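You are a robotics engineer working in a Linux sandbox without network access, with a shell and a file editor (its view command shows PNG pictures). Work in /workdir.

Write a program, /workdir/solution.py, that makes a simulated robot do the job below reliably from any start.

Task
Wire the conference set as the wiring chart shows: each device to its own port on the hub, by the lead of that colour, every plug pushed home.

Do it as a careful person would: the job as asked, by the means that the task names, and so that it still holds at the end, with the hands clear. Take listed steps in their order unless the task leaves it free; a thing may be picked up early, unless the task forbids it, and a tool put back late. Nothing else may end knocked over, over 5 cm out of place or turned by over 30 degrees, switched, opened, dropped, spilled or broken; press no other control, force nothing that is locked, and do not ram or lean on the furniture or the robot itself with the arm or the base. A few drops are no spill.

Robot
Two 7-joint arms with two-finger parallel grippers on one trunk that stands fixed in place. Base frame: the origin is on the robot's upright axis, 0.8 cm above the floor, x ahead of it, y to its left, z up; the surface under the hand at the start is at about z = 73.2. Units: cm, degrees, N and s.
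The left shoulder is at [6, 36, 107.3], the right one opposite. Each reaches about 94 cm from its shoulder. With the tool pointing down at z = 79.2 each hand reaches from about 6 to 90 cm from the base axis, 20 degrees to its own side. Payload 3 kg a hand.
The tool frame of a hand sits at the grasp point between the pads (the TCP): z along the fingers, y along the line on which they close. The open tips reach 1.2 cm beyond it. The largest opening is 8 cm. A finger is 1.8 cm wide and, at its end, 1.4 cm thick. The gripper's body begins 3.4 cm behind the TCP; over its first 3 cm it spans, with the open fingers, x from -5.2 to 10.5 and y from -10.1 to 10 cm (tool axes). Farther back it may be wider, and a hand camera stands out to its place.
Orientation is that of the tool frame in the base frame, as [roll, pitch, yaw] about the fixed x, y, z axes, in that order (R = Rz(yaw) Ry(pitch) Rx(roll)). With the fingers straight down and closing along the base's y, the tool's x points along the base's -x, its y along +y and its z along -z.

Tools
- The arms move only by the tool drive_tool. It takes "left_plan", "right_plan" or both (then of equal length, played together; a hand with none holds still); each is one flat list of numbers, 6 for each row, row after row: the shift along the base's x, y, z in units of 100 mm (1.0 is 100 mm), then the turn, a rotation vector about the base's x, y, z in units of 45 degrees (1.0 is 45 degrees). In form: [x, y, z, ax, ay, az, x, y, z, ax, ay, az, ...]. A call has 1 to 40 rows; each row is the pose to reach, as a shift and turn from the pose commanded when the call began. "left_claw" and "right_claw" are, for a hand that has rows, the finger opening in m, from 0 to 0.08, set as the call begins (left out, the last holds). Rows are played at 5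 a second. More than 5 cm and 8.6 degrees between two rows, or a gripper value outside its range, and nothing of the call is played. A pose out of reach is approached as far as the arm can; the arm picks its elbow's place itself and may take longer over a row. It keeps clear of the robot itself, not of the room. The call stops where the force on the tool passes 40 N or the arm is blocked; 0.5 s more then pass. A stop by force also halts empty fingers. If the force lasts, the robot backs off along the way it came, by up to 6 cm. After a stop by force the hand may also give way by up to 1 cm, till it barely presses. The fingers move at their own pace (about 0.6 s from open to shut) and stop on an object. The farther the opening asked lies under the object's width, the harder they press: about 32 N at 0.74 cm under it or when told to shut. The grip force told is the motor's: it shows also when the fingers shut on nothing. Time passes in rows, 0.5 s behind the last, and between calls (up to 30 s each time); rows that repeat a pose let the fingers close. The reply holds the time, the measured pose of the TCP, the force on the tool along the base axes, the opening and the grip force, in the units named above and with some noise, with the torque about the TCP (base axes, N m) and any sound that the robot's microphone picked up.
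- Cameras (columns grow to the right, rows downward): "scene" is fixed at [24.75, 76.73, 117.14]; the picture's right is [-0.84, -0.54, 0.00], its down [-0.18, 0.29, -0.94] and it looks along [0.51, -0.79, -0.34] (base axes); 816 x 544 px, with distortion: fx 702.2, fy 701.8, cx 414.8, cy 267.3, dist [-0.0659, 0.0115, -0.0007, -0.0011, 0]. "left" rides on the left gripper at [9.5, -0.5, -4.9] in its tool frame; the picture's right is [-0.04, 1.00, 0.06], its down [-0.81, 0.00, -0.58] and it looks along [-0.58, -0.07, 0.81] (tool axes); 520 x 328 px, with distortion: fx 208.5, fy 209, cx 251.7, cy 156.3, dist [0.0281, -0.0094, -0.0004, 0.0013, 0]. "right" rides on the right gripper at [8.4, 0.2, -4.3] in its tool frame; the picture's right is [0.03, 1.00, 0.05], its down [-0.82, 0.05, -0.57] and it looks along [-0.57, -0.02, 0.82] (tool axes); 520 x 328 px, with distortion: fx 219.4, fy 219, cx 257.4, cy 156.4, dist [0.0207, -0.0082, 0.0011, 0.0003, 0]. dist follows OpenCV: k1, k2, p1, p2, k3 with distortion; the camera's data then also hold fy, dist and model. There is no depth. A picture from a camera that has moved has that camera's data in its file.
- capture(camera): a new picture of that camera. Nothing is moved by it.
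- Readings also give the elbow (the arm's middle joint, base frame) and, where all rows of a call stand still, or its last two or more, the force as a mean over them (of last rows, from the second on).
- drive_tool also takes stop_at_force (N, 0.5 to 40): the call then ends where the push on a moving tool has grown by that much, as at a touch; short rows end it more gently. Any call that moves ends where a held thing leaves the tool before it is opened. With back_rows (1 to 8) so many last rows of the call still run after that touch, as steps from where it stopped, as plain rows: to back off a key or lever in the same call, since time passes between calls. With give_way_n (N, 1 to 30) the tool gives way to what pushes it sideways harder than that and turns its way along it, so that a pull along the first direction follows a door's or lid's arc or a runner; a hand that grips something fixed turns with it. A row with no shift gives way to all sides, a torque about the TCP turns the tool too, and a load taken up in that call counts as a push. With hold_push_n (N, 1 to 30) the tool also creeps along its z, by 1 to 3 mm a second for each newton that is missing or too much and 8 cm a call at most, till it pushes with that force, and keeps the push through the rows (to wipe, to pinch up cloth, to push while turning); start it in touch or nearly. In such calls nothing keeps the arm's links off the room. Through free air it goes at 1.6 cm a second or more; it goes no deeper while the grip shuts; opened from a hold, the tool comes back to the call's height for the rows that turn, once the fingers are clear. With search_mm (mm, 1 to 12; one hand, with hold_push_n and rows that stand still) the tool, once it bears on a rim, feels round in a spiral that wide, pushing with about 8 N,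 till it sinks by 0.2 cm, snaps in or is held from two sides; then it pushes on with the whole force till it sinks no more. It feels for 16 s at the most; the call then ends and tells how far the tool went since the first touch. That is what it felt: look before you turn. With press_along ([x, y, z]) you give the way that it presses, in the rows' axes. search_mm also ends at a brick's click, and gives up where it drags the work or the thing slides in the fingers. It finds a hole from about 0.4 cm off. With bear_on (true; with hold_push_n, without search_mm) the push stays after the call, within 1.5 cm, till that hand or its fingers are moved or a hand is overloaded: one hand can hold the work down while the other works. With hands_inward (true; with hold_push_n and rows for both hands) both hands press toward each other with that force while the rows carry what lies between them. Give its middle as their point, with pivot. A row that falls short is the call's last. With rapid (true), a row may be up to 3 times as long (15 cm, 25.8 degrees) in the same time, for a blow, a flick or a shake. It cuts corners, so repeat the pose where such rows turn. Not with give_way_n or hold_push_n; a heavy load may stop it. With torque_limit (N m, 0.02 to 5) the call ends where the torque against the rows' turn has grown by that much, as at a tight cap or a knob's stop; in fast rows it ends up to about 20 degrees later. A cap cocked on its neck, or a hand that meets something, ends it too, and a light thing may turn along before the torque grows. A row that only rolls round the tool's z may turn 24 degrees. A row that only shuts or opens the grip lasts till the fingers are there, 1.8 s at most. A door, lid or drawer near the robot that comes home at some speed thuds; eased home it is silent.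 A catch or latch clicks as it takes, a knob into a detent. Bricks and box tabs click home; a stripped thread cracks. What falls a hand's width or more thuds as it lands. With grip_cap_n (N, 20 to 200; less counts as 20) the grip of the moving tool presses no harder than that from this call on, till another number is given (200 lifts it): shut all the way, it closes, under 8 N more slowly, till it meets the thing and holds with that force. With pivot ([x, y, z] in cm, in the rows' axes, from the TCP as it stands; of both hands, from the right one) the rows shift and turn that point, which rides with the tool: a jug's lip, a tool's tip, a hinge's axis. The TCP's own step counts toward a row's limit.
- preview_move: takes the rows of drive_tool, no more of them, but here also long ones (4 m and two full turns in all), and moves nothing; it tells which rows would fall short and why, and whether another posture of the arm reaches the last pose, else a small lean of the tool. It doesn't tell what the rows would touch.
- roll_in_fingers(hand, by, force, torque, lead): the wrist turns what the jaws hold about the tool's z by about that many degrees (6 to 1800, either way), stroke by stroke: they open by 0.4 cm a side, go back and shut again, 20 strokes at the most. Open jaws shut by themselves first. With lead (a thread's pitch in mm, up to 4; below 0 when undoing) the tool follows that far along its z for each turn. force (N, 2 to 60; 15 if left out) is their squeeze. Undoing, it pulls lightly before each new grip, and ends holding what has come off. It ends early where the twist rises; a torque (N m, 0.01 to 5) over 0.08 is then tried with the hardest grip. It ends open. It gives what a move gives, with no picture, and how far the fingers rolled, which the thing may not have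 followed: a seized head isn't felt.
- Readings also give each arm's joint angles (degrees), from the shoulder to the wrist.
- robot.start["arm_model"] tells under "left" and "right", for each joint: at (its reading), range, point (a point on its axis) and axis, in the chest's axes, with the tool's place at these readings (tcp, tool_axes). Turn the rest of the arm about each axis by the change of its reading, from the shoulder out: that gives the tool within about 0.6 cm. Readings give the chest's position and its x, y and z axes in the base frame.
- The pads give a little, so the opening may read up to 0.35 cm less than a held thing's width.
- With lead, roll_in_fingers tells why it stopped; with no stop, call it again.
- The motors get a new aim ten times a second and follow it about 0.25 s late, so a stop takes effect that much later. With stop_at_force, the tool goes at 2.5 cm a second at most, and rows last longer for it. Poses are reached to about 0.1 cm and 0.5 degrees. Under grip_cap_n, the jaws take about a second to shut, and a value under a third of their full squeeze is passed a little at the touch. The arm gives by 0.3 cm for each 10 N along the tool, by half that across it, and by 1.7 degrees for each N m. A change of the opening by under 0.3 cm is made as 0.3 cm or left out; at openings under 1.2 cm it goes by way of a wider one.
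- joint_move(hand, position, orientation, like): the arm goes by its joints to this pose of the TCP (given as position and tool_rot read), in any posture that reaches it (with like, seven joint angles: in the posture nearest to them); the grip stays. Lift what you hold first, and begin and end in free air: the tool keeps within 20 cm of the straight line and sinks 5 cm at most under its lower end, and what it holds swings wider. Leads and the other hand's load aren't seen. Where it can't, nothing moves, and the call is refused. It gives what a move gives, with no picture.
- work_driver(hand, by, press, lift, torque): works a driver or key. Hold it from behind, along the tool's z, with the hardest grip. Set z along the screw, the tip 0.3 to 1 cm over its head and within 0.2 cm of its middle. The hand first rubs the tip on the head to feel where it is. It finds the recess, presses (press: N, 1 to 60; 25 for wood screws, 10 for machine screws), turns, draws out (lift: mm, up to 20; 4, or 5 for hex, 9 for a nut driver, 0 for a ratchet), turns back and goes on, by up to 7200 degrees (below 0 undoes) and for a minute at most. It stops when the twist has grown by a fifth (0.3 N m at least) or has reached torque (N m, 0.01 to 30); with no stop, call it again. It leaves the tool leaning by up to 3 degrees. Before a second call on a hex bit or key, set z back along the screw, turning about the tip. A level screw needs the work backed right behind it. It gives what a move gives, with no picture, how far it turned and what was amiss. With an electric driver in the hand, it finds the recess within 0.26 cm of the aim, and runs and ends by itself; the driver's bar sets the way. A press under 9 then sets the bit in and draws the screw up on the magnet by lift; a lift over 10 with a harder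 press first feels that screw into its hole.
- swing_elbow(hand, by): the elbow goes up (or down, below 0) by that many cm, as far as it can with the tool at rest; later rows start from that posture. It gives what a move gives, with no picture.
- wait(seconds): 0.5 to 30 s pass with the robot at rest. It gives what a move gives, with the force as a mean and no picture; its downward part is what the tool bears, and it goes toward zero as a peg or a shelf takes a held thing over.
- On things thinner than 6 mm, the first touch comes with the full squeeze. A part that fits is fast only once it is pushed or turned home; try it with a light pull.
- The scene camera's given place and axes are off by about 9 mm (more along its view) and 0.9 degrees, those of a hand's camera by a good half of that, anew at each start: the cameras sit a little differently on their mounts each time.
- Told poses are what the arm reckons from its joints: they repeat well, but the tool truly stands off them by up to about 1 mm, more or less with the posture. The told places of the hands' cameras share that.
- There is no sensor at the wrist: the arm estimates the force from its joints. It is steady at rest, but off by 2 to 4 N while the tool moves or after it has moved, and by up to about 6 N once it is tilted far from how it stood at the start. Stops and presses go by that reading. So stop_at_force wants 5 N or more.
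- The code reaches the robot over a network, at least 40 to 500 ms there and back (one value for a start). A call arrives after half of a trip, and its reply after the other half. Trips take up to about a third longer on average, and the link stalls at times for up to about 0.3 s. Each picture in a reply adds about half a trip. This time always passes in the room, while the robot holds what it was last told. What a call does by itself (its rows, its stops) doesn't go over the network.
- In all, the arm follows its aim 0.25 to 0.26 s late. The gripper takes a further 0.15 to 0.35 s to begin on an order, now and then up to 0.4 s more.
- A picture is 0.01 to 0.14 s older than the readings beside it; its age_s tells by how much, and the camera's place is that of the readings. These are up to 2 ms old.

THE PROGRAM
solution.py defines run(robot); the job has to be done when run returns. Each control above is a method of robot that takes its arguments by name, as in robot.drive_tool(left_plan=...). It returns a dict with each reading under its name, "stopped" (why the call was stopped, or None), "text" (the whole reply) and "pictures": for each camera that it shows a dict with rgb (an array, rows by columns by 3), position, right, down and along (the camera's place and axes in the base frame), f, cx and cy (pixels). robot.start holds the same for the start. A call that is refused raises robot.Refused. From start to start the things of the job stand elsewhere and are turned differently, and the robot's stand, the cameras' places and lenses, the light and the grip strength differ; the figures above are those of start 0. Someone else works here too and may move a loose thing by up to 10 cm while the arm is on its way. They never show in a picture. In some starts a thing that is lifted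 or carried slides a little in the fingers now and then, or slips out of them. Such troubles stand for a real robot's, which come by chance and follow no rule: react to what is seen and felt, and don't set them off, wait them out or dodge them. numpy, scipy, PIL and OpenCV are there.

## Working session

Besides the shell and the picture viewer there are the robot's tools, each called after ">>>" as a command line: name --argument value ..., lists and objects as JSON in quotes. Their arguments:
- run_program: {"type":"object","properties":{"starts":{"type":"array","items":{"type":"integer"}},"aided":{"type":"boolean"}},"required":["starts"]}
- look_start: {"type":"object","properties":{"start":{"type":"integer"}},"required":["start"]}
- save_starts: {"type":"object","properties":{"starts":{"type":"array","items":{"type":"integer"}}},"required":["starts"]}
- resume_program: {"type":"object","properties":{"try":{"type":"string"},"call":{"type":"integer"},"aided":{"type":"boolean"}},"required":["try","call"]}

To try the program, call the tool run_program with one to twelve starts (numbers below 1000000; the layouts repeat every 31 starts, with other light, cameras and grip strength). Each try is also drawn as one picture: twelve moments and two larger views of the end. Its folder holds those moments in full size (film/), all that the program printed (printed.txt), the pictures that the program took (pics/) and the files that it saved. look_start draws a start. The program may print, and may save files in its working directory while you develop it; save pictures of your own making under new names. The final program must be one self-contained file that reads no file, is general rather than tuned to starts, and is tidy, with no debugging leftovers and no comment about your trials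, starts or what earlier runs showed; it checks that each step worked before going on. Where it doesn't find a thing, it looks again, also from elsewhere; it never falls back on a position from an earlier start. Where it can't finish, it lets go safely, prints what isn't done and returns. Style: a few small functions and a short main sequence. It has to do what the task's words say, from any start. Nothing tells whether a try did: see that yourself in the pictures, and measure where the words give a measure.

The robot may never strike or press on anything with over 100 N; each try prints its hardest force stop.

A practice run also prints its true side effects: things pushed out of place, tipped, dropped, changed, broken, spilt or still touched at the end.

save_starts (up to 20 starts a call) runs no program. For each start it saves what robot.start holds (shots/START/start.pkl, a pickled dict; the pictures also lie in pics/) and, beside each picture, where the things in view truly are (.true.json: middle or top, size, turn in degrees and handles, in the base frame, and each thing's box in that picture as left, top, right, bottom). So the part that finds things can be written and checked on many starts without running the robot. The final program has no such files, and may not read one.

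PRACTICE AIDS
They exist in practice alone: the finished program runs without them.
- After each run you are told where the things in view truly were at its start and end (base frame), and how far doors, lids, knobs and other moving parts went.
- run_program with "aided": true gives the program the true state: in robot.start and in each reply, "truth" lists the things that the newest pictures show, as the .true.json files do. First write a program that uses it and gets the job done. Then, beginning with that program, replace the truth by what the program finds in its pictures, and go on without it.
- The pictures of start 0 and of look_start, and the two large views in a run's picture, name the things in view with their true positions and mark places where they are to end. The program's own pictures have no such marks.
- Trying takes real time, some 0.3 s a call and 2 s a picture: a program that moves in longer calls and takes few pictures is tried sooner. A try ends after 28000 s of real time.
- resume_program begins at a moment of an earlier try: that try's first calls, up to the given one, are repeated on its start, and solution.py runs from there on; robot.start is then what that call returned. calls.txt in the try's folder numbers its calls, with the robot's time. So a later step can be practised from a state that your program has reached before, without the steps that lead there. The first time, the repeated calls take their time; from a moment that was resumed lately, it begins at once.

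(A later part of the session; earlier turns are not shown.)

```bash
cd /workdir; cat src/d_leads.py src/e_hands.py
```

```text
# ---------------------------------------------------------------- finding the table and the leads

CELL = 0.15
GRID = lattice(steps(0.7, 34, CELL), steps(-62, 62, CELL), 0.45)
ON_TABLE = (1, 1, 0.05, 10, 8, 8)  # how freely a plug may lie: x, y, z, yaw, pitch, roll


def area(mask):
    return mask.sum() * CELL ** 2


def patches(mask, least):
    """The connected parts of the mask that have at least this area."""
    _, labels, stats, _ = cv2.connectedComponentsWithStats(mask.astype(np.uint8))
    return mask & (stats[labels, cv2.CC_STAT_AREA] * CELL ** 2 > least)


def distances(mask):
    return CELL * cv2.distanceTransform((~mask).astype(np.uint8), cv2.DIST_L2, 5)


def look_up(values, points):
    """The values that a map of the desk holds at these points."""
    cells = ((points - GRID[0, 0])[:, :2] / CELL).astype(int).clip(0, np.array(values.shape) - 1)
    return values[cells[:, 0], cells[:, 1]]


def find_desk(views, guess):
    """The table's front edge: the strongest straight change of colour near the guess."""
    strip, best = lattice(steps(-14, 14, 0.25), steps(-40, 40, 1), 0), (guess, 0.0)
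    for yaw in steps(-24, 24, 0.5):
        frame, change = guess @ pose((0, 0, 0), yaw), 0
        for view in views:
            seen = view.sample(view.seen, place(frame, strip)) > 0.99
            light = np.log(view.sample(view.rgb, place(frame, strip)) + 6)
            change += (np.clip(light[3:] - light[:-3], -0.3, 0.3) * (seen[3:] & seen[:-3])[..., None]).sum(1)
        strength = norm(change, axis=1)
        if strength.max() > best[1]:
            best = frame @ shift(strip[strength.argmax(), 0, 0] + 0.4), strength.max()
    return best[0]


def lead_colours(rgb, seen):
    """Where a top view shows each lead's colour, judged against the table round about."""
    def peaks(strength, least):
        return (strength > least) & (strength > 0.4 * cv2.dilate(strength, disc(4)))

    rgb = cv2.GaussianBlur(rgb, (0, 0), 0.7)
    table = cv2.medianBlur(np.where(seen[..., None], rgb, np.median(rgb[seen], axis=0)).astype(np.uint8), 51)
    red, green, blue = cv2.split(np.log((rgb + 3) / (table + 3.0)))
    dark = cv2.morphologyEx(np.log(rgb[..., :2].max(2) * seen + 3), cv2.MORPH_BLACKHAT, disc(1.2 / CELL))
    masks = {"red": peaks(red - green, np.maximum(0.22, 0.7 * (green - blue))),
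             "blue": peaks(blue - red, np.maximum(0.4, -0.8 * green))}
    other = cv2.dilate((masks["red"] | masks["blue"]).astype(np.uint8), disc(1)) > 0
    masks["yellow"] = peaks(red - blue, np.maximum(0.3, 2 * (red - green))) & (red > -0.45) & ~other
    masks["black"] = peaks(dark, 0.5) & ~other & ~masks["yellow"]
    return masks


class Survey:
    """A map of the leads on the table, put together from several views."""

    def __init__(self, views, desk, solids):
        self.desk, self.views, self.points = desk, views, place(desk, GRID)
        self.masks = {colour: np.zeros(GRID.shape[:2], bool) for colour in LEADS}
        self.source, nearest = np.zeros(GRID.shape[:2], int), np.full(GRID.shape[:2], np.inf)
        for number, view in enumerate(views):
            free = view.seen.copy()
            for frame, *extent in solids:
                view.cover(free, place(frame, corners(*extent)))
            seen = view.sample(cv2.erode(free, disc(2)), self.points) > 0.99
            distance = np.where(seen, norm(self.points - origin(view.camera), axis=2), np.inf)
            for colour, mask in lead_colours(view.sample(view.rgb, self.points), seen).items():
                self.masks[colour] = np.where(distance < nearest, mask, self.masks[colour])
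            self.source[distance < nearest] = number
            nearest = np.minimum(nearest, distance)
        self.hidden = np.isinf(nearest)
        self.masks = {colour: patches(mask, 0.5) for colour, mask in self.masks.items()}

    def others(self, colour, *plugs):
        """Where the other leads lie. Specks on these plugs, which mirror any colour, are left out."""
        shiny = np.any([within(self.points, plug, (-2.5, 3.3), (-1.2, 1.2)) for plug in plugs], axis=0)
        masks = [mask for other, mask in self.masks.items() if other != colour]
        return np.any([mask & ~shiny | patches(mask, 2.5) for mask in masks], axis=0)

    def brink(self, colour):
        """The points at which this lead reaches the table's edge."""
        return GRID[:5][patches(self.masks[colour], 2.5)[:5]]

    def plugs(self, colour):
        """Poses of what looks like a plug of this colour with its cable, the likeliest first."""
        lead, span = LEADS[colour], steps(-4.2, 4.2, CELL)
        image = np.where(self.masks[colour], 1, 0.4 * (self.others(colour) | self.hidden)).astype(np.float32)
        yaws, scores = steps(0, 350, 10), []
        for yaw in yaws:
            x, y, _ = np.moveaxis(place(pose((0, 0, 0), -yaw), lattice(span, span, 0)), -1, 0)
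            edge = np.maximum(abs(x) - BODY / 2, abs(y) - lead.width / 2)
            tail = (abs(y) < 0.3) & (abs(x) > BODY / 2) & (abs(x) < 4)
            parts = ((1, (edge < 0) & (abs(y) > 0.25)), (-1, (edge > 0.25) & (edge < 0.7) & (abs(y) > 0.6)),
                     (0.3, tail & (x < 0)), (-0.3, tail & (x > 0)))
            scores.append(cv2.filter2D(image, -1, sum(weight * part / part.sum() for weight, part in parts)))
        score, turn, found = np.max(scores, axis=0), np.argmax(scores, axis=0), []
        while score.max() > 0.65:
            cell = np.unravel_index(score.argmax(), score.shape)
            guess = lying(self.desk, colour, self.desk @ pose(GRID[cell], yaws[turn[cell]]), -6)
            plug, match = fit_plug(self.views[self.source[cell]], colour, guess, ON_TABLE, 0.6)
            if score.max() + match > 1.45:
                found.append(lying(self.desk, colour, plug))
            score[norm(GRID - GRID[cell], axis=2) < 5] = 0
        return found


TINTS = {"red": (1, -1, 0), "blue": (-1, 0, 1), "yellow": (2, 0, -2), "black": (0, -1, 0)}


def perch(colour, plug):
    """The height of a plug's middle over the table when it lies tilted like this."""
    lead, (along, across, flat) = LEADS[colour], abs(plug[2, :3])
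    thickness = lead.height * np.hypot(across, flat) if colour == "black" else lead.width * across + lead.height * flat
    return (BODY * along + thickness) / 2


def lying(desk, colour, plug, pitch=0.0, roll=0.0):
    """This plug as it would lie on the table with this tilt."""
    frame = pose((*origin(plug)[:2], origin(desk)[2]), heading(plug), pitch, roll)
    return raised(frame, perch(colour, frame))


def shown_colour(view, plug):
    """The colour that the picture shows where this plug's sleeve should be."""
    sleeve = place(plug, lattice(steps(-2.2, -1.4, 0.1), steps(-0.2, 0.2, 0.1), 0.1))
    hue = -np.diff(np.log(np.median(view.sample(view.rgb, sleeve), axis=(0, 1)) + 4))
    return min(LEADS, key=lambda colour: norm(hue - LEADS[colour].hue))


def plug_outline(view, colour, frame):
    """Points on the body's outline, in the plug's frame, and their outward normals in the picture."""
    lead = LEADS[colour]
    half = np.array([BODY, lead.width, lead.height]) / 2
    if colour == "black":
        turns = np.radians(steps(0, 340, 20))
        shape = np.array([(x, np.cos(turn), np.sin(turn)) for x in (-1, 1) for turn in turns])
        shape = np.concatenate([shape * (half - bevel) for bevel in ((0.08, 0, 0), (0, 0.08, 0.08))])
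    else:
        shape = np.concatenate([corners(*[(-1, 1)] * 3) * (half - bevel) for bevel in 0.08 * (1 - np.eye(3))])
    pixels = view.project(place(frame, shape))
    hull, points, normals = cv2.convexHull(pixels, returnPoints=False).ravel(), [], []
    for a, b in zip(hull, np.roll(hull, -1)):
        side = pixels[b] - pixels[a]
        count = round(min(norm(side), 60) / 2)
        points += [shape[a] + (k + 0.5) / count * (shape[b] - shape[a]) for k in range(count)]
        normals += [np.array([side[1], -side[0]]) / max(norm(side), 1)] * count
    return np.reshape(points, (-1, 3)), np.reshape(normals, (-1, 2))


def plug_edges(view, colour, frame, reach):
    """For each outline point in sight, the nearest clear edge of that colour and its clearness."""
    points, normals = plug_outline(view, colour, frame)
    reach = max(2.0, reach * view.lens[0, 0] / norm(origin(frame) - origin(view.camera)))
    offsets = steps(-reach - 2.5, reach + 2.5, 0.5)
    pixels = view.project(place(frame, points))
    lines = (pixels[:, None] + offsets[:, None] * normals[:, None]).astype(np.float32)
    rgb = cv2.remap(cv2.GaussianBlur(view.rgb, (0, 0), 0.8), lines, None, cv2.INTER_CUBIC)
    tint = np.log(np.maximum(rgb, 0) + 4) @ TINTS[colour]
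    clear = np.clip((tint[:, :-10] - tint[:, 10:] - 0.15) / 0.3, 0, 1)
    strength = clear * norm(np.gradient(np.sqrt(np.maximum(rgb, 0)), axis=1), axis=2)[:, 5:-5]
    best = (strength * (1 - 0.5 * (offsets[5:-5] / reach) ** 2)).argmax(1)
    weights = strength ** 2 * (abs(np.arange(strength.shape[1]) - best[:, None]) <= 3) + 1e-12
    edges = pixels + normals * (weights @ offsets[5:-5] / weights.sum(1))[:, None]
    clear = clear[np.arange(len(best)), best]
    seen = cv2.remap(view.seen, (edges + 2 * normals)[None].astype(np.float32), None, cv2.INTER_NEAREST)[0] > 0
    used = seen if colour == "black" else seen | (clear > 0.5)
    return points[used], normals[used], edges[used], clear[used]


def fit_plug(view, colour, guess, spread, reach):
    """Fit the body's outline: the plug's pose and the share of the outline that is confirmed.

    `spread` is the guess's uncertainty in x, y, z, yaw, pitch and roll. A plug tilts over its lower edges.
    """
    def moved(x):
        frame = level @ pose(x[:3] * spread[:3], *tilt + x[3:] * spread[3:])
        return raised(frame, perch(colour, frame) - perch(colour, guess))

    def misses(x):
        return ((view.project(place(moved(x), points)) - edges) * normals).sum(1)

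    x, level = np.zeros(6), pose(origin(guess), heading(guess))
    tilt = angles(inv(level) @ guess)
    for share in (1, 1, 0.6, 0.4, 0.2, 0.1, 0.1):
        points, normals, edges, clear = plug_edges(view, colour, moved(x), share * reach)
        if clear.sum() < 6:
            return guess, 0.0
        for tolerance in np.array([8, 4, 2, 2]) * share + 0.5:
            slopes = np.array([misses(x + step) - misses(x - step) for step in 0.1 * np.eye(6)]).T / 0.2
            weight = 0.5 * clear / (1 + (misses(x) / tolerance) ** 2) / tolerance ** 2
            x = x - np.linalg.solve(weight * slopes.T @ slopes + np.eye(6), weight * slopes.T @ misses(x) + x)
    return moved(x), np.mean(clear * (abs(misses(x)) < 1.2))


# ---------------------------------------------------------------- hands

LEAN = 14.0  # of the fingers toward a plug's tip: it lengthens the reach and keeps the hand off the boxes
CLEAR = 18.0  # at this height over the table a hand passes over everything
STIFFNESS = 65.0  # of an arm across the fingers, N/cm


class Rig:
    """The robot, its newest readings and what is known of the table."""

    def __init__(self, robot):
        self.robot, self.reply = robot, robot.start
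        self.hands = [Hand(self, name) for name in SIDES]
        self.desk, self.boxes, self.survey = shift(52, 10, 74), {}, None
        self.plugged, self.doubted, self.misgrips, self.patience = {}, set(), [], 16

    def hand_for(self, *frames):
        """The hand that reaches all these poses more easily, if any does."""
        hand = max(self.hands, key=lambda hand: min(map(hand.spare_reach, frames)))
        return hand if min(map(hand.spare_reach, frames)) > 0 else None

    def on_desk(self, frame):
        return place(inv(self.desk), origin(frame))

    def from_edge(self, frame, distance):
        """This pose, moved to lie so far from the table's edge."""
        return shift(*self.desk[:3, 0] * (distance - self.on_desk(frame)[0])) @ frame

    def free_plugs(self, colour):
        return 2 - sum(colour in port for port in self.plugged)

    def seat(self, colour, name):
        """The pose of a plug that is home in this box."""
        return self.boxes[name] @ shift(-BODY / 2, BOXES[name].ports[colour], PORT_HEIGHT)

    def solids(self):
        """Boxes and seated plugs, each as a frame with its extent in x, y and z."""
        found = [(self.seat(*port), (-2.6, 1.6), (-1, 1), (-PORT_HEIGHT, 0.7)) for port in self.plugged]
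        for name, frame in self.boxes.items():
            half = BOXES[name].width / 2 + 0.2
            found.append((frame, (-0.2, BOX_DEPTH), (-half, half), (0, BOXES[name].height + 0.2)))
            if name == "camera":
                found.append((frame, (3.3, 9), (-4, 4), (0, 15)))
        return found

    def has_room(self, frame, gap):
        """Whether a hand with a plug can come down to this pose without touching a box or a seated plug."""
        fingers = [corners((-1.2, 0, 1.2), np.array([0.5, 1, -0.5, -1]) * (gap / 2 + thick), z)
                   for thick, z in ((1.8, (-0.5, 0.5)), (2.7, (1.5, 2.5)))]
        body = corners((-2.3, 0, 2.3), np.linspace(-10.6, 10.6, 15), (3.4, 6))
        front = np.r_[corners(5.4, (-3, 0, 3), (5, 8)), corners(3, (-0.8, 0.8), -1.5)]
        camera = corners((-12.5, -10.5, -8.5), (-2.5, 0, 2.5), (3.3, 4.6, 6))
        points = place(frame, np.concatenate([*fingers, body, front, camera]))
        return not any(within(points, *solid).any() for solid in self.solids())


class Hand:
    def __init__(self, rig, name):
        self.rig, self.name, self.side = rig, name, SIDES[name]
        self.resting, self.snapped, self.taken_at = False, False, None
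        self.shoulder = np.array([6, 36 * self.side, 107.3])
        self.mount = self.told_mount = inv(self.pose) @ told_pose(rig.reply["pictures"][name])

    def reading(self, key):
        return np.array(self.rig.reply[f"{self.name}_{key}"])

    @property
    def pose(self):
        roll, pitch, yaw = self.reading("tool_rot")
        return pose(self.reading("position"), yaw, -pitch, roll) @ np.diag([-1, 1, -1, 1])

    @property
    def gap(self):
        return float(self.reading("finger_gap"))

    def coordinates(self, frame):
        """x, y, z, yaw, pitch and roll, with the yaw wound to the range of the wrist."""
        (yaw, pitch, roll), middle = angles(frame), self.easy_yaw(frame)
        return np.r_[origin(frame), middle + (yaw - middle + 180) % 360 - 180, pitch, roll]

    def easy_yaw(self, frame):
        return bearing(origin(frame) - self.shoulder) - 48 * self.side

    def spare_reach(self, frame):
        """How far the arm is from its limits at this pose; below zero it is out of reach."""
        arm = origin(frame) + 20.7 * frame[:3, 2] - self.shoulder
        along = arm @ frame[:3, 2]
        twist = abs(self.coordinates(frame)[3] - self.easy_yaw(frame))
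        return min(71.3 - np.hypot(along, np.sqrt(arm @ arm - along ** 2) - 8.8), (165 - twist) / 8)

    def look(self):
        picture = self.rig.robot.capture(camera=self.name)["pictures"][self.name]
        return View(picture, told_pose(picture) @ inv(self.told_mount), self.mount, self.gap)

    def drive(self, rows, gap=None, guard=None, **orders):
        """Play rows of shifts and turns; tells whether a force or an obstacle stopped them."""
        orders[f"{self.name}_plan"] = (rows / (10, 10, 10, 45, 45, 45)).ravel().tolist()
        if gap is not None:
            orders[f"{self.name}_claw"] = gap / 100
        if guard is not None:
            orders["stop_at_force"] = float(guard)
        try:
            self.rig.reply = self.rig.robot.drive_tool(**orders)
        except self.rig.robot.Refused as refusal:
            raise Setback(f"a move was refused: {refusal}") from None
        self.snapped |= any(line.startswith("heard") and "snap" in line for line in self.rig.reply["text"].split("\n"))
        return self.rig.reply["stopped"] is not None

    def set_gap(self, gap):
        self.drive(np.zeros((2, 6)), gap)

    def nudge(self, vector, pace, guard=None):
        """Shift the aim, whatever the hand is pressing on; `pace` is the length of a row."""
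        shares = np.linspace(0, 1, int(norm(vector) / pace) + 2)[1:]
        return self.drive(np.outer(shares, np.r_[vector, 0, 0, 0]), guard=guard)

    def load(self, way):
        return -self.reading("wrist_force") @ way

    def short_of(self, point, way):
        return (point - origin(self.pose)) @ way

    def press(self, way, limit, end):
        """Push on in short steps, yielding to side loads, until a snap, this load or this end point."""
        stops = 0
        for _ in range(80):
            load = self.load(way)
            if self.snapped or load > limit or self.short_of(end, way) < 0 or stops == 3:
                return
            aside = (self.reading("wrist_force") + load * way) * (load > 7)
            onward = np.clip(limit - load, 8, 24) * way * (norm(aside) < 13)
            stops += self.nudge((onward + 0.6 * aside) / STIFFNESS, 0.09)

    def unload(self, way):
        for _ in range(2):
            self.nudge(-max(0, self.load(way)) / STIFFNESS * way, 0.2)

    def path(self, frames, pace):
        """Short steps on straight lines from the first of these poses through the others."""
        for a, b in itertools.pairwise(map(self.coordinates, frames)):
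            count = int(max(norm((b - a)[:3]) / pace, norm((b - a)[3:]) / 7.5)) + 1
            yield from (pose(point[:3], *point[3:]) for point in np.linspace(a, b, count + 1)[1:])

    def move(self, *frames, pace=None, gap=None, guard=None):
        """Go through these poses; slowly if the last is so low that the hand could strike something."""
        pace = pace or (4.0 if self.rig.on_desk(frames[-1])[2] > CLEAR - 1 else 1.2)
        self.resting, path = False, list(self.path([self.pose, *frames], pace))
        for first in range(0, len(path), 22):
            start = self.pose
            rows = [motion(start, frame) for frame in self.path([start, *path[first:first + 22]], 4.5)]
            if self.drive(np.array(rows + rows[-1:]), gap, guard):
                raise Setback(f"the {self.name} hand met something or lost what it held")
        if norm(origin(self.pose) - origin(frames[-1])) > 1.5:
            raise Setback(f"the {self.name} hand fell short")

    def aloft(self, frame):
        return raised(frame, max(0, CLEAR - self.rig.on_desk(frame)[2]))

    def is_wound(self):
        return not -40 < self.reading("joint angles")[2] < 75

    def unwind(self):
        """Turn the shoulder, which drifts round as the arm works, back to its easy posture; needs free air."""
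        note("unwind", self.name, self.reading("joint angles").round())
        with suppress(self.rig.robot.Refused):
            self.rig.reply = self.rig.robot.joint_move(
                hand=self.name, position=self.reading("position").tolist(),
                orientation=self.reading("tool_rot").tolist(), like=[-25, 8, 12, 120, 0, 53, -12])
        note("unwound", self.reading("joint angles").round(), self.rig.reply["stopped"])

    def travel(self, frame, gap=None):
        """Send the other hand aside and go to this pose over the top of everything."""
        for hand in self.rig.hands:
            if hand is not self or self.is_wound():
                hand.rest()
        self.move(self.aloft(self.pose), self.aloft(frame), gap=gap)
        if self.rig.on_desk(frame)[2] < CLEAR:
            self.move(frame)

    def rest(self):
        if not self.resting:
            _, y, z = origin(self.rig.desk)
            self.move(self.aloft(self.pose), shift(61, self.side * max(49, 50 + self.side * y), z + 26))
            if self.is_wound():
                self.unwind()
            self.resting = True
```

```bash
cd /workdir; cat src/f_setup.py src/g_plugs.py
```

```text
# ---------------------------------------------------------------- getting to know the table

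def calibrate(hand):
    """Look about from several poses and fit the camera's mount; returns the corrected views."""
    stations = [shift(0, 8 + 18 * hand.side) @ pose(point, *angles) for point, angles in (
        ((58, 8, 93), (-35, 5, 0)), ((60, 8, 93), (0, 0, -25)), ((62, 0, 93), (0, -22, 0)),
        ((60, -8, 93), (0, 0, 25)), ((58, -8, 93), (35, 5, 0)), ((60, 0, 91), (0, 28, 0)),
        ((56, 0, 85), (0, 5, 0)))]
    hand.travel(stations[0], gap=3)
    views = []
    for station in stations:
        hand.move(station)
        views.append(hand.look())
    hand.mount = fit_mount(views)
    return [View(view.picture, view.hand, hand.mount, view.gap) for view in views]


def locate_box(rig, name, along, doubt):
    """Find the box that stands about `along` to the left of the desk's middle."""
    ports = {colour: y for colour, y in BOXES[name].ports.items() if (colour, name) not in rig.plugged}
    for aside in (0, 5, -5, 10, -10):
        guess, middle = rig.desk @ shift(22, along + aside), np.mean(list(ports.values()))
        stations = [guess @ pose((x, middle + y, z), 0, LEAN) for x, y, z in ((-12, 2, 10), (-9.5, -2, 8))]
        hand, views = rig.hand_for(*stations), []
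        if hand is None:
            continue
        hand.travel(stations[0], gap=8)
        for station in stations:
            hand.move(station)
            views.append(hand.look())
        guess, score = search_box(views, name, guess, (-7, 5), (-doubt, doubt), 0.5, 32)
        frame, match = refine_box(views, name, guess, ports)
        note("box", name, frame, score, match)
        if score > 0.5 and match > 0.88:
            rig.boxes[name] = frame
            return
    raise Setback(f"the {name} box was not found")


def locate_everything(rig):
    left, right = (calibrate(hand) for hand in rig.hands)
    desk = find_desk(left[1:4] + right[1:4], rig.desk)
    hub, _ = search_box([left[0], left[6], right[4], right[6]], "hub", desk @ shift(22), (-7, 5), (-32, 32), 2, 16)
    desk = find_desk(left[1:4] + right[1:4], desk @ shift(0, *place(inv(desk), origin(hub))[1:]))
    rig.desk = desk
    locate_box(rig, "hub", 0, 14)
    rig.desk = desk @ shift(0, *place(inv(desk), origin(rig.boxes["hub"]))[1:])
    for name, along in (("speaker", -20), ("camera", -34), ("power", 34), ("network", 20)):
        locate_box(rig, name, along, 7)
    rig.desk[2, 3] = np.median([origin(frame)[2] for frame in rig.boxes.values()])


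def back_box(rig, name):
    """Slide a box against the rail behind it, so that it stands firm when a plug is pushed in."""
    locate_box(rig, name, rig.on_desk(rig.boxes[name])[1], 8)
    x, y, _ = rig.on_desk(rig.boxes[name] @ shift(2))
    gap, ahead = min(8, BOXES[name].width - 4.5), rig.desk[:3, 0]
    askew = (gap / 2 + 1.5) * abs(rig.boxes[name][:3, 1] @ ahead)
    start = rig.desk @ pose((x - 4.6 - askew, y, 4.4), 0, 27)
    hand = max(rig.hands, key=lambda hand: hand.spare_reach(start))
    hand.travel(start, gap=gap)
    hand.snapped = False
    hand.press(ahead, 26 if name == "hub" else 17, place(rig.desk, (RAIL - BOX_DEPTH, 0, 0)))
    note("push", name, rig.on_desk(hand.pose)[0] + 1.25, hand.reading("wrist_force"))
    felt = rig.on_desk(hand.pose)[0] + 1.32
    hand.nudge(-2 * ahead, 1)
    locate_box(rig, name, y, 4)
    seen = inv(rig.desk) @ rig.boxes[name]
    if abs(seen[1, 0]) * BOXES[name].width < 0.63 and abs(origin(seen)[0] - felt) < 0.6:
        rig.boxes[name] = rig.desk @ shift(felt, *origin(seen)[1:])  # square to the rail; touch beats sight
    return True


def look_down(rig, places):
    views = []
    for x, y in places if rig.hands[1].resting else places[::-1]:
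        for station in (rig.desk @ pose((x - back, y, 22), 0, back - 10) for back in (0, 5, 10)):
            if hand := rig.hand_for(station):
                hand.travel(station, gap=8)
                views.append(hand.look())
                break
    return views


def is_seated(rig, views, colour, name):
    seat = rig.seat(colour, name)
    near = sorted(views, key=lambda view: norm(origin(view.camera) - origin(seat)))[:2]
    fits = [fit_plug(view, colour, seat, (0.5, 0.3, 0.05, 3, 1, 1), 0.5) for view in near]
    note("seated", colour, name, *[v for plug, match in fits for v in (origin(inv(seat) @ plug)[:2], match)])
    return max(match for _, match in fits) > 0.5


def survey(rig):
    """Map the leads, unless none was touched since; looks from more places if a plug is missing."""
    views, due = [], rig.free_plugs
    for places in () if rig.survey else ([(10, 33), (10, 11), (10, -11), (10, -33)],
                                         [(22, 50), (3, 22), (3, 0), (3, -22), (22, -50)]):
        views += look_down(rig, places)
        rig.survey = Survey(views, rig.desk, rig.solids())
        plugs = {colour: rig.survey.plugs(colour) for colour in LEADS}
        for (colour, name), home in list(rig.plugged.items()):
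            if (len(plugs[colour]) > due(colour) or not home) and not is_seated(rig, views, colour, name):
                del rig.plugged[colour, name]
        rig.survey.loose = {colour: plugs[colour][:due(colour)] for colour in LEADS}
        note("loose", *[f"{c[:3]} {rig.on_desk(p)[:2].round().astype(int)} {heading(inv(rig.desk) @ p):.0f}" for c in plugs for p in plugs[c]])
        if all(len(plugs[colour]) >= due(colour) for colour in LEADS):
            break
    return rig.survey



# ---------------------------------------------------------------- taking and moving leads

CABLE_GRIP, FIRM_GRIP, HIGH_GRIP = 1.3, 1.45, 1.95  # heights of the TCP over the table
LIFT = 5.0
LANE = 10.5  # from the table's edge: here a low hand can turn without meeting a box

Grip = namedtuple("Grip", "height frame gap plug")


def plug_grip(rig, colour, plug, height=FIRM_GRIP, lean=LEAN):
    frame = pose((*place(plug, (-0.55, 0, 0))[:2], origin(rig.desk)[2] + height), heading(plug), lean)
    return Grip(height, frame, LEADS[colour].width + 1.1, plug)


def body_grips(rig, colour, plug):
    """The grip on the plug's body if there is room for it; a high one if a cable lies alongside."""
    chart, half = survey(rig), LEADS[colour].width / 2
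    others = chart.others(colour, plug)
    own = chart.masks[colour] & ~within(chart.points, plug, (-2, 2), (-half - 0.5, half + 0.5))
    on_top = within(chart.points, plug, (-1.2, 1.2), (0.2 - half, half - 0.2)) & others
    beside = within(chart.points, plug, (-1.5, 1.1), (-half - 2, half + 2)) & (others | own)
    grip = plug_grip(rig, colour, plug, FIRM_GRIP if area(beside) < 0.25 else HIGH_GRIP)
    failures = sum(norm(spot - origin(grip.frame)) < 1 for spot in rig.misgrips)
    return [grip] if area(on_top) < 0.2 and failures < 2 and rig.has_room(grip.frame, grip.gap) else []


def cable_grips(rig, colour, plug):
    """Ways to pinch the plug's cable, the nearest to the plug first."""
    chart = survey(rig)
    cable = chart.points[chart.masks[colour]]
    others = chart.points[chart.others(colour, plug) | within(chart.points, plug, (-1.9, 3), (-1, 1))]
    for spot in rig.misgrips:
        cable = cable[norm(cable - spot, axis=1) > 1.5]
    for port in rig.plugged:
        cable = cable[(norm(cable - origin(rig.seat(*port)), axis=1) > 10) | (colour not in port)]
    for point in sorted(cable[::7], key=lambda point: norm(point - place(plug, (-3, 0, 0)))):
        piece = cable[norm(cable - point, axis=1) < 1.3]
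        _, spread, axes = np.linalg.svd(piece - piece.mean(0), full_matrices=False)
        if len(piece) < 20 or spread[1] > 0.35 * spread[0] or norm(piece.mean(0) - origin(plug)) < 3.8:
            continue
        spot = (*piece.mean(0)[:2], origin(rig.desk)[2] + CABLE_GRIP)
        along = (bearing(axes[0]) + 90) % 180 - 90
        for skew, yaw in itertools.product((0, 15, -15, 30, -30, 45, -45), (along, along + 180)):
            frame, gap = pose(spot, yaw + skew, 8), 1.5 + 2.4 * np.tan(np.radians(abs(skew)))
            crowded = within(others, frame, (-1.1, 1.4), (-gap / 2 - 1.6, gap / 2 + 1.6)).sum() > 3
            if not crowded and abs(heading(frame)) < 125 and rig.has_room(frame, gap):
                yield Grip(CABLE_GRIP, frame, gap, frame @ inv(pose(spot, yaw, 8)) @ plug)


def close_look(rig, hand, colour, grip):
    """The grip, corrected by a look from just above it; the hand leans less at a plug that lies nose down."""
    view = hand.look()
    flat, steep = (fit_plug(view, colour, lying(rig.desk, colour, grip.plug, -dip), ON_TABLE, 0.5) for dip in (8, 30))
    plug, match = steep if steep[1] > flat[1] + 0.15 else flat
    note("hover", colour, plug, match, hand.name, grip.height)
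    if match < 0.4:
        raise Setback(f"the {colour} plug is no longer where it was")
    _, pitch, roll = angles(plug)
    pitch = min(-1.5, pitch + 6)  # its shadow makes a plug seem to dip
    lean = min(max(6, angles(grip.frame)[1] + pitch + 1.5), 27 + pitch)
    return plug_grip(rig, colour, lying(rig.desk, colour, plug, pitch, roll), grip.height, lean)


def take(rig, hand, colour, grip):
    """Grip a plug or its cable and lift it; returns the plug's pose in the hand.

    A cable is barely lifted, since a plug that dangles from it turns over.
    """
    rig.survey, lead, on_cable = None, LEADS[colour], grip.height == CABLE_GRIP
    rig.misgrips.append(origin(grip.frame))
    hand.travel(pose(origin(grip.frame) + 6.5 * UP, heading(grip.frame), 8), gap=grip.gap)
    if not on_cable:
        grip = close_look(rig, hand, colour, grip)
    hand.move(raised(grip.frame, 4))
    hand.move(raised(grip.frame, 0.6), pace=0.5, guard=10)
    hand.nudge(-(1.1 if on_cable else 0.6) * UP, 0.1, guard=6)
    hand.set_gap(0)
    hand.taken_at = raised(grip.frame, origin(hand.pose)[2] - origin(grip.frame)[2])
    note("grip", hand.gap, inv(rig.desk) @ hand.pose, hand.reading("wrist_force"))
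    on_edge = lead.height - 0.2 < hand.gap < min(lead.height + 0.15, lead.width - 0.16)
    if not on_edge and not -0.3 < hand.gap - (0.45 if on_cable else lead.width) < (0.12 if on_cable else 0.25):
        raise Setback(f"the {colour} lead was not gripped as planned")
    rig.misgrips.clear()
    hand.move(raised(grip.frame, 1.5 if on_cable else LIFT))
    if on_edge and lead.height < lead.width:
        tip_over(rig, hand)
        raise Setback(f"the {colour} plug lay on its edge")
    _, pitch, roll = angles(grip.plug)
    cornerwise = np.clip(14 * (hand.gap - lead.width), 0, 2)
    return inv(hand.taken_at) @ lying(rig.desk, colour, grip.plug, pitch, cornerwise * roll)


def in_lane(rig, frame):
    return rig.from_edge(frame, min(LANE, rig.on_desk(frame)[0]))


def tip_over(rig, hand):
    hand.move(in_lane(rig, hand.pose), raised(in_lane(rig, hand.pose), 0.5) @ pose((0, 0, 0), 0, -LEAN, 48))
    let_go(hand)


def carry(rig, hand, goal):
    """Bring what the hand holds to this pose, by way of the lane if a box is in between."""
    start = in_lane(rig, hand.pose)
    for route in ([goal], [start, goal], [start, in_lane(rig, goal), goal]):
        if all(rig.has_room(frame, 4) for frame in hand.path([hand.pose, *route], 1)):
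            break
    hand.move(*route)


def let_go(hand):
    hand.set_gap(min(8, hand.gap + 1.2))
    hand.taken_at = None
    hand.move(raised(hand.pose, 3))
    hand.move(hand.aloft(hand.pose))


def lay_down(rig, hand, frame):
    carry(rig, hand, raised(frame, np.clip(origin(hand.pose)[2] - origin(frame)[2], 1.5, LIFT)))
    hand.nudge(origin(frame) + 0.25 * UP - origin(hand.pose), 0.4, guard=8)
    let_go(hand)


def clutter(room, spot, margin):
    """How far other leads reach into the margin round a plug that lies at this pose on the desk."""
    footprint = np.r_[corners((-1, 1), steps(-3, 3, 1.5), 0), corners((-4, -2.5, 2.5), 0, 0)]
    return np.maximum(0, 1 - look_up(room, place(spot, footprint)) / margin).sum()


def free_spots(rig, colour, plug):
    """Poses nearby in which the plug would lie clear of the other leads, the best first."""
    chart, local = survey(rig), inv(rig.desk) @ plug
    room, options = distances(chart.others(colour, plug)), []
    ends = [rig.seat(*port) for port in rig.plugged if colour in port]
    ends += [other for other in chart.loose[colour] if other is not plug]
    for point in corners(steps(5.5, 16, 1.5), origin(local)[1] + steps(-15, 15, 1.5), origin(local)[2]):
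        way = norm(point - origin(local))
        stretch = sum(norm(point - rig.on_desk(end)) - (SPAN - 3) for end in ends)
        for turn in (0, 25, -25, 50, -50, 80, -80, 120, -120)[int(way < 2.5):] if stretch < 3 else ():
            spot = pose(point, heading(local) + turn)
            brink = max(0, 8.5 + abs(turn) / 15 - point[0])  # a plug that was turned springs back
            cost = 0.1 * (way + abs(stretch)) + 0.5 * brink + 0.015 * (abs(turn) + max(90, abs(heading(spot))))
            options.append((cost + clutter(room, spot, 2.2), spot))
    return [rig.desk @ spot for _, spot in sorted(options, key=lambda option: option[0])]


def fetch(rig, colour, plug, takers):
    """Move a plug, by its body or else its cable, to where one of these hands can grip it firmly."""
    spots = free_spots(rig, colour, plug)
    grips = itertools.chain(body_grips(rig, colour, plug), cable_grips(rig, colour, plug))
    for grip in itertools.islice((grip for grip in grips if rig.hand_for(grip.frame)), 6):
        for spot in spots:
            release, later = spot @ inv(grip.plug) @ grip.frame, plug_grip(rig, colour, spot).frame
            hand = rig.hand_for(grip.frame, release)
            if (hand and any(taker.spare_reach(later) > 6 for taker in takers)
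                    and rig.has_room(release, 3) and rig.has_room(shift(1.5) @ later, 4)):
                note("fetch", colour, inv(rig.desk) @ plug, "to", inv(rig.desk) @ spot, hand.name, grip.height, origin(inv(grip.frame) @ grip.plug)[:2].round())
                take(rig, hand, colour, grip)
                lay_down(rig, hand, release)
                return
    raise Setback(f"the {colour} lead cannot be taken where it lies")


def haul_in(rig, colour):
    """Lift a cable that hangs over the table's edge and land its plug on the table."""
    edge, side = survey(rig).brink(colour), own_side(colour)
    for grip in cable_grips(rig, colour, rig.desk @ pose(edge[0] - (3, 0, 0), 180)) if len(edge) else ():
        top, release = (rig.desk @ pose((x, BOXES["hub"].ports[colour] + side * y, z), -75 * side, 8)
                        for x, y, z in ((13.5, 8, 21), (12, 3, 2)))
        if hand := rig.hand_for(grip.frame, top, release):
            note("haul", colour, inv(rig.desk) @ grip.frame, hand.name)
            take(rig, hand, colour, grip)
            hand.move(top, pace=1)
            lay_down(rig, hand, release)
            return
    raise Setback(f"no loose {colour} plug is in sight")


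def berths(rig, colour, cost):
    """Poses for a plug with its lead stretched out behind it that beat the present one, the best first."""
    plugs = survey(rig).loose[colour]
    room, options = distances(survey(rig).others(colour, *plugs)), []

    def total(head, tail):
        slack = max(0, SPAN - 6 - norm(origin(head - tail)))
        return cost(origin(head), origin(tail)) + clutter(room, head, 2.2) + 0.5 * (clutter(room, tail, 4) + slack)

    present = min((total(*ends) for ends in itertools.permutations(inv(rig.desk) @ plugs, 2)), default=np.inf)
    for x, y, yaw in corners(steps(5, 13, 2), steps(-52, 52, 2), np.r_[steps(-110, -70, 10), steps(70, 110, 10)]):
        head = pose((x, y, LEADS[colour].height / 2), yaw)
        tail = head @ pose((-SPAN, 0, 0), 180)
        if 6.9 < origin(tail)[0] < 18 and abs(origin(tail)[1]) < 52:
            options.append((total(head, tail), head))
    return [rig.desk @ head for value, head in sorted(options, key=lambda option: option[0]) if value < present - 1]


def hoist_route(rig, hand, start, release):
    """Up until the lead hangs free, then down on an arc round the place where its far plug lands.

    As far as the wrist allows, the plug is held nose up, so that the cable takes no kink behind it.
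    A large turn begins low and keeps well away from the shoulder, which would wind up otherwise.
    """
    def on_arc(angle):
        return pose(origin(release), heading(release)) @ pose(
            ((SPAN + 2) * (np.cos(angle) - 1), 0, (SPAN + 2) * np.sin(angle)), 0, LEAN)

    def nose_up(frame):
        across = np.sin(np.radians(heading(frame) - bearing(origin(frame) - hand.shoulder)))
        return pitched(frame, 45 * across ** 2 * np.clip((origin(frame) - origin(start))[2] / 28 - 0.2, 0, 1))

    top = raised(on_arc(1.55), 8.5)
    first, last = hand.coordinates(start), hand.coordinates(top)
    x, y, _, yaw, _, _ = (first + last) / 2
    low, halfway = raised(start, 14), pose((x, y, last[2] - 5), yaw, LEAN)
    if abs(turn := last[3] - first[3]) > 60:
        low, halfway = pose(origin(low), first[3] + 0.38 * turn, LEAN), rig.from_edge(halfway, 17)
    way_up = hand.path([raised(start, LIFT), low, halfway, top], 1.7)
    way_down = hand.path([top, *map(on_arc, np.linspace(1.55, 0.14, 7))], 1.2)
    return [nose_up(frame) for frame in (*way_up, *way_down)]


def hoist(rig, colour, cost):
    """Lift a loose lead by one plug and lay it out where the cost is less; False if there is no such place."""
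    plugs = survey(rig).loose[colour]
    if not plugs:
        raise Setback(f"no {colour} plug is in sight")
    holds = [(hand, grip) for plug in plugs for grip in body_grips(rig, colour, plug)
             for hand in rig.hands if hand.spare_reach(grip.frame) > 0]
    if not holds:
        fetch(rig, colour, min(plugs, key=lambda plug: rig.on_desk(plug)[0]), rig.hands)
        return True
    for spot in berths(rig, colour, cost):
        for hand, grip in sorted(holds, key=lambda hold: (hold[1].height, -hold[1].plug[:3, 0] @ spot[:3, 0])):
            release = spot @ inv(grip.plug) @ grip.frame
            in_place = norm(origin(spot - grip.plug)) < 2.5 and abs(heading(inv(spot) @ grip.plug)) < 6
            if in_place or hand.spare_reach(release) < 0.3 or not rig.has_room(release, 3):
                continue
            route = hoist_route(rig, hand, grip.frame, release)
            if all(hand.spare_reach(frame) > 0 for frame in route[::-1]):
                note("hoist", colour, inv(rig.desk) @ grip.plug, "to", inv(rig.desk) @ spot, hand.name, grip.height)
                take(rig, hand, colour, grip)
                hand.move(*route, pace=2)
                lay_down(rig, hand, release)
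                return True
    return False
```

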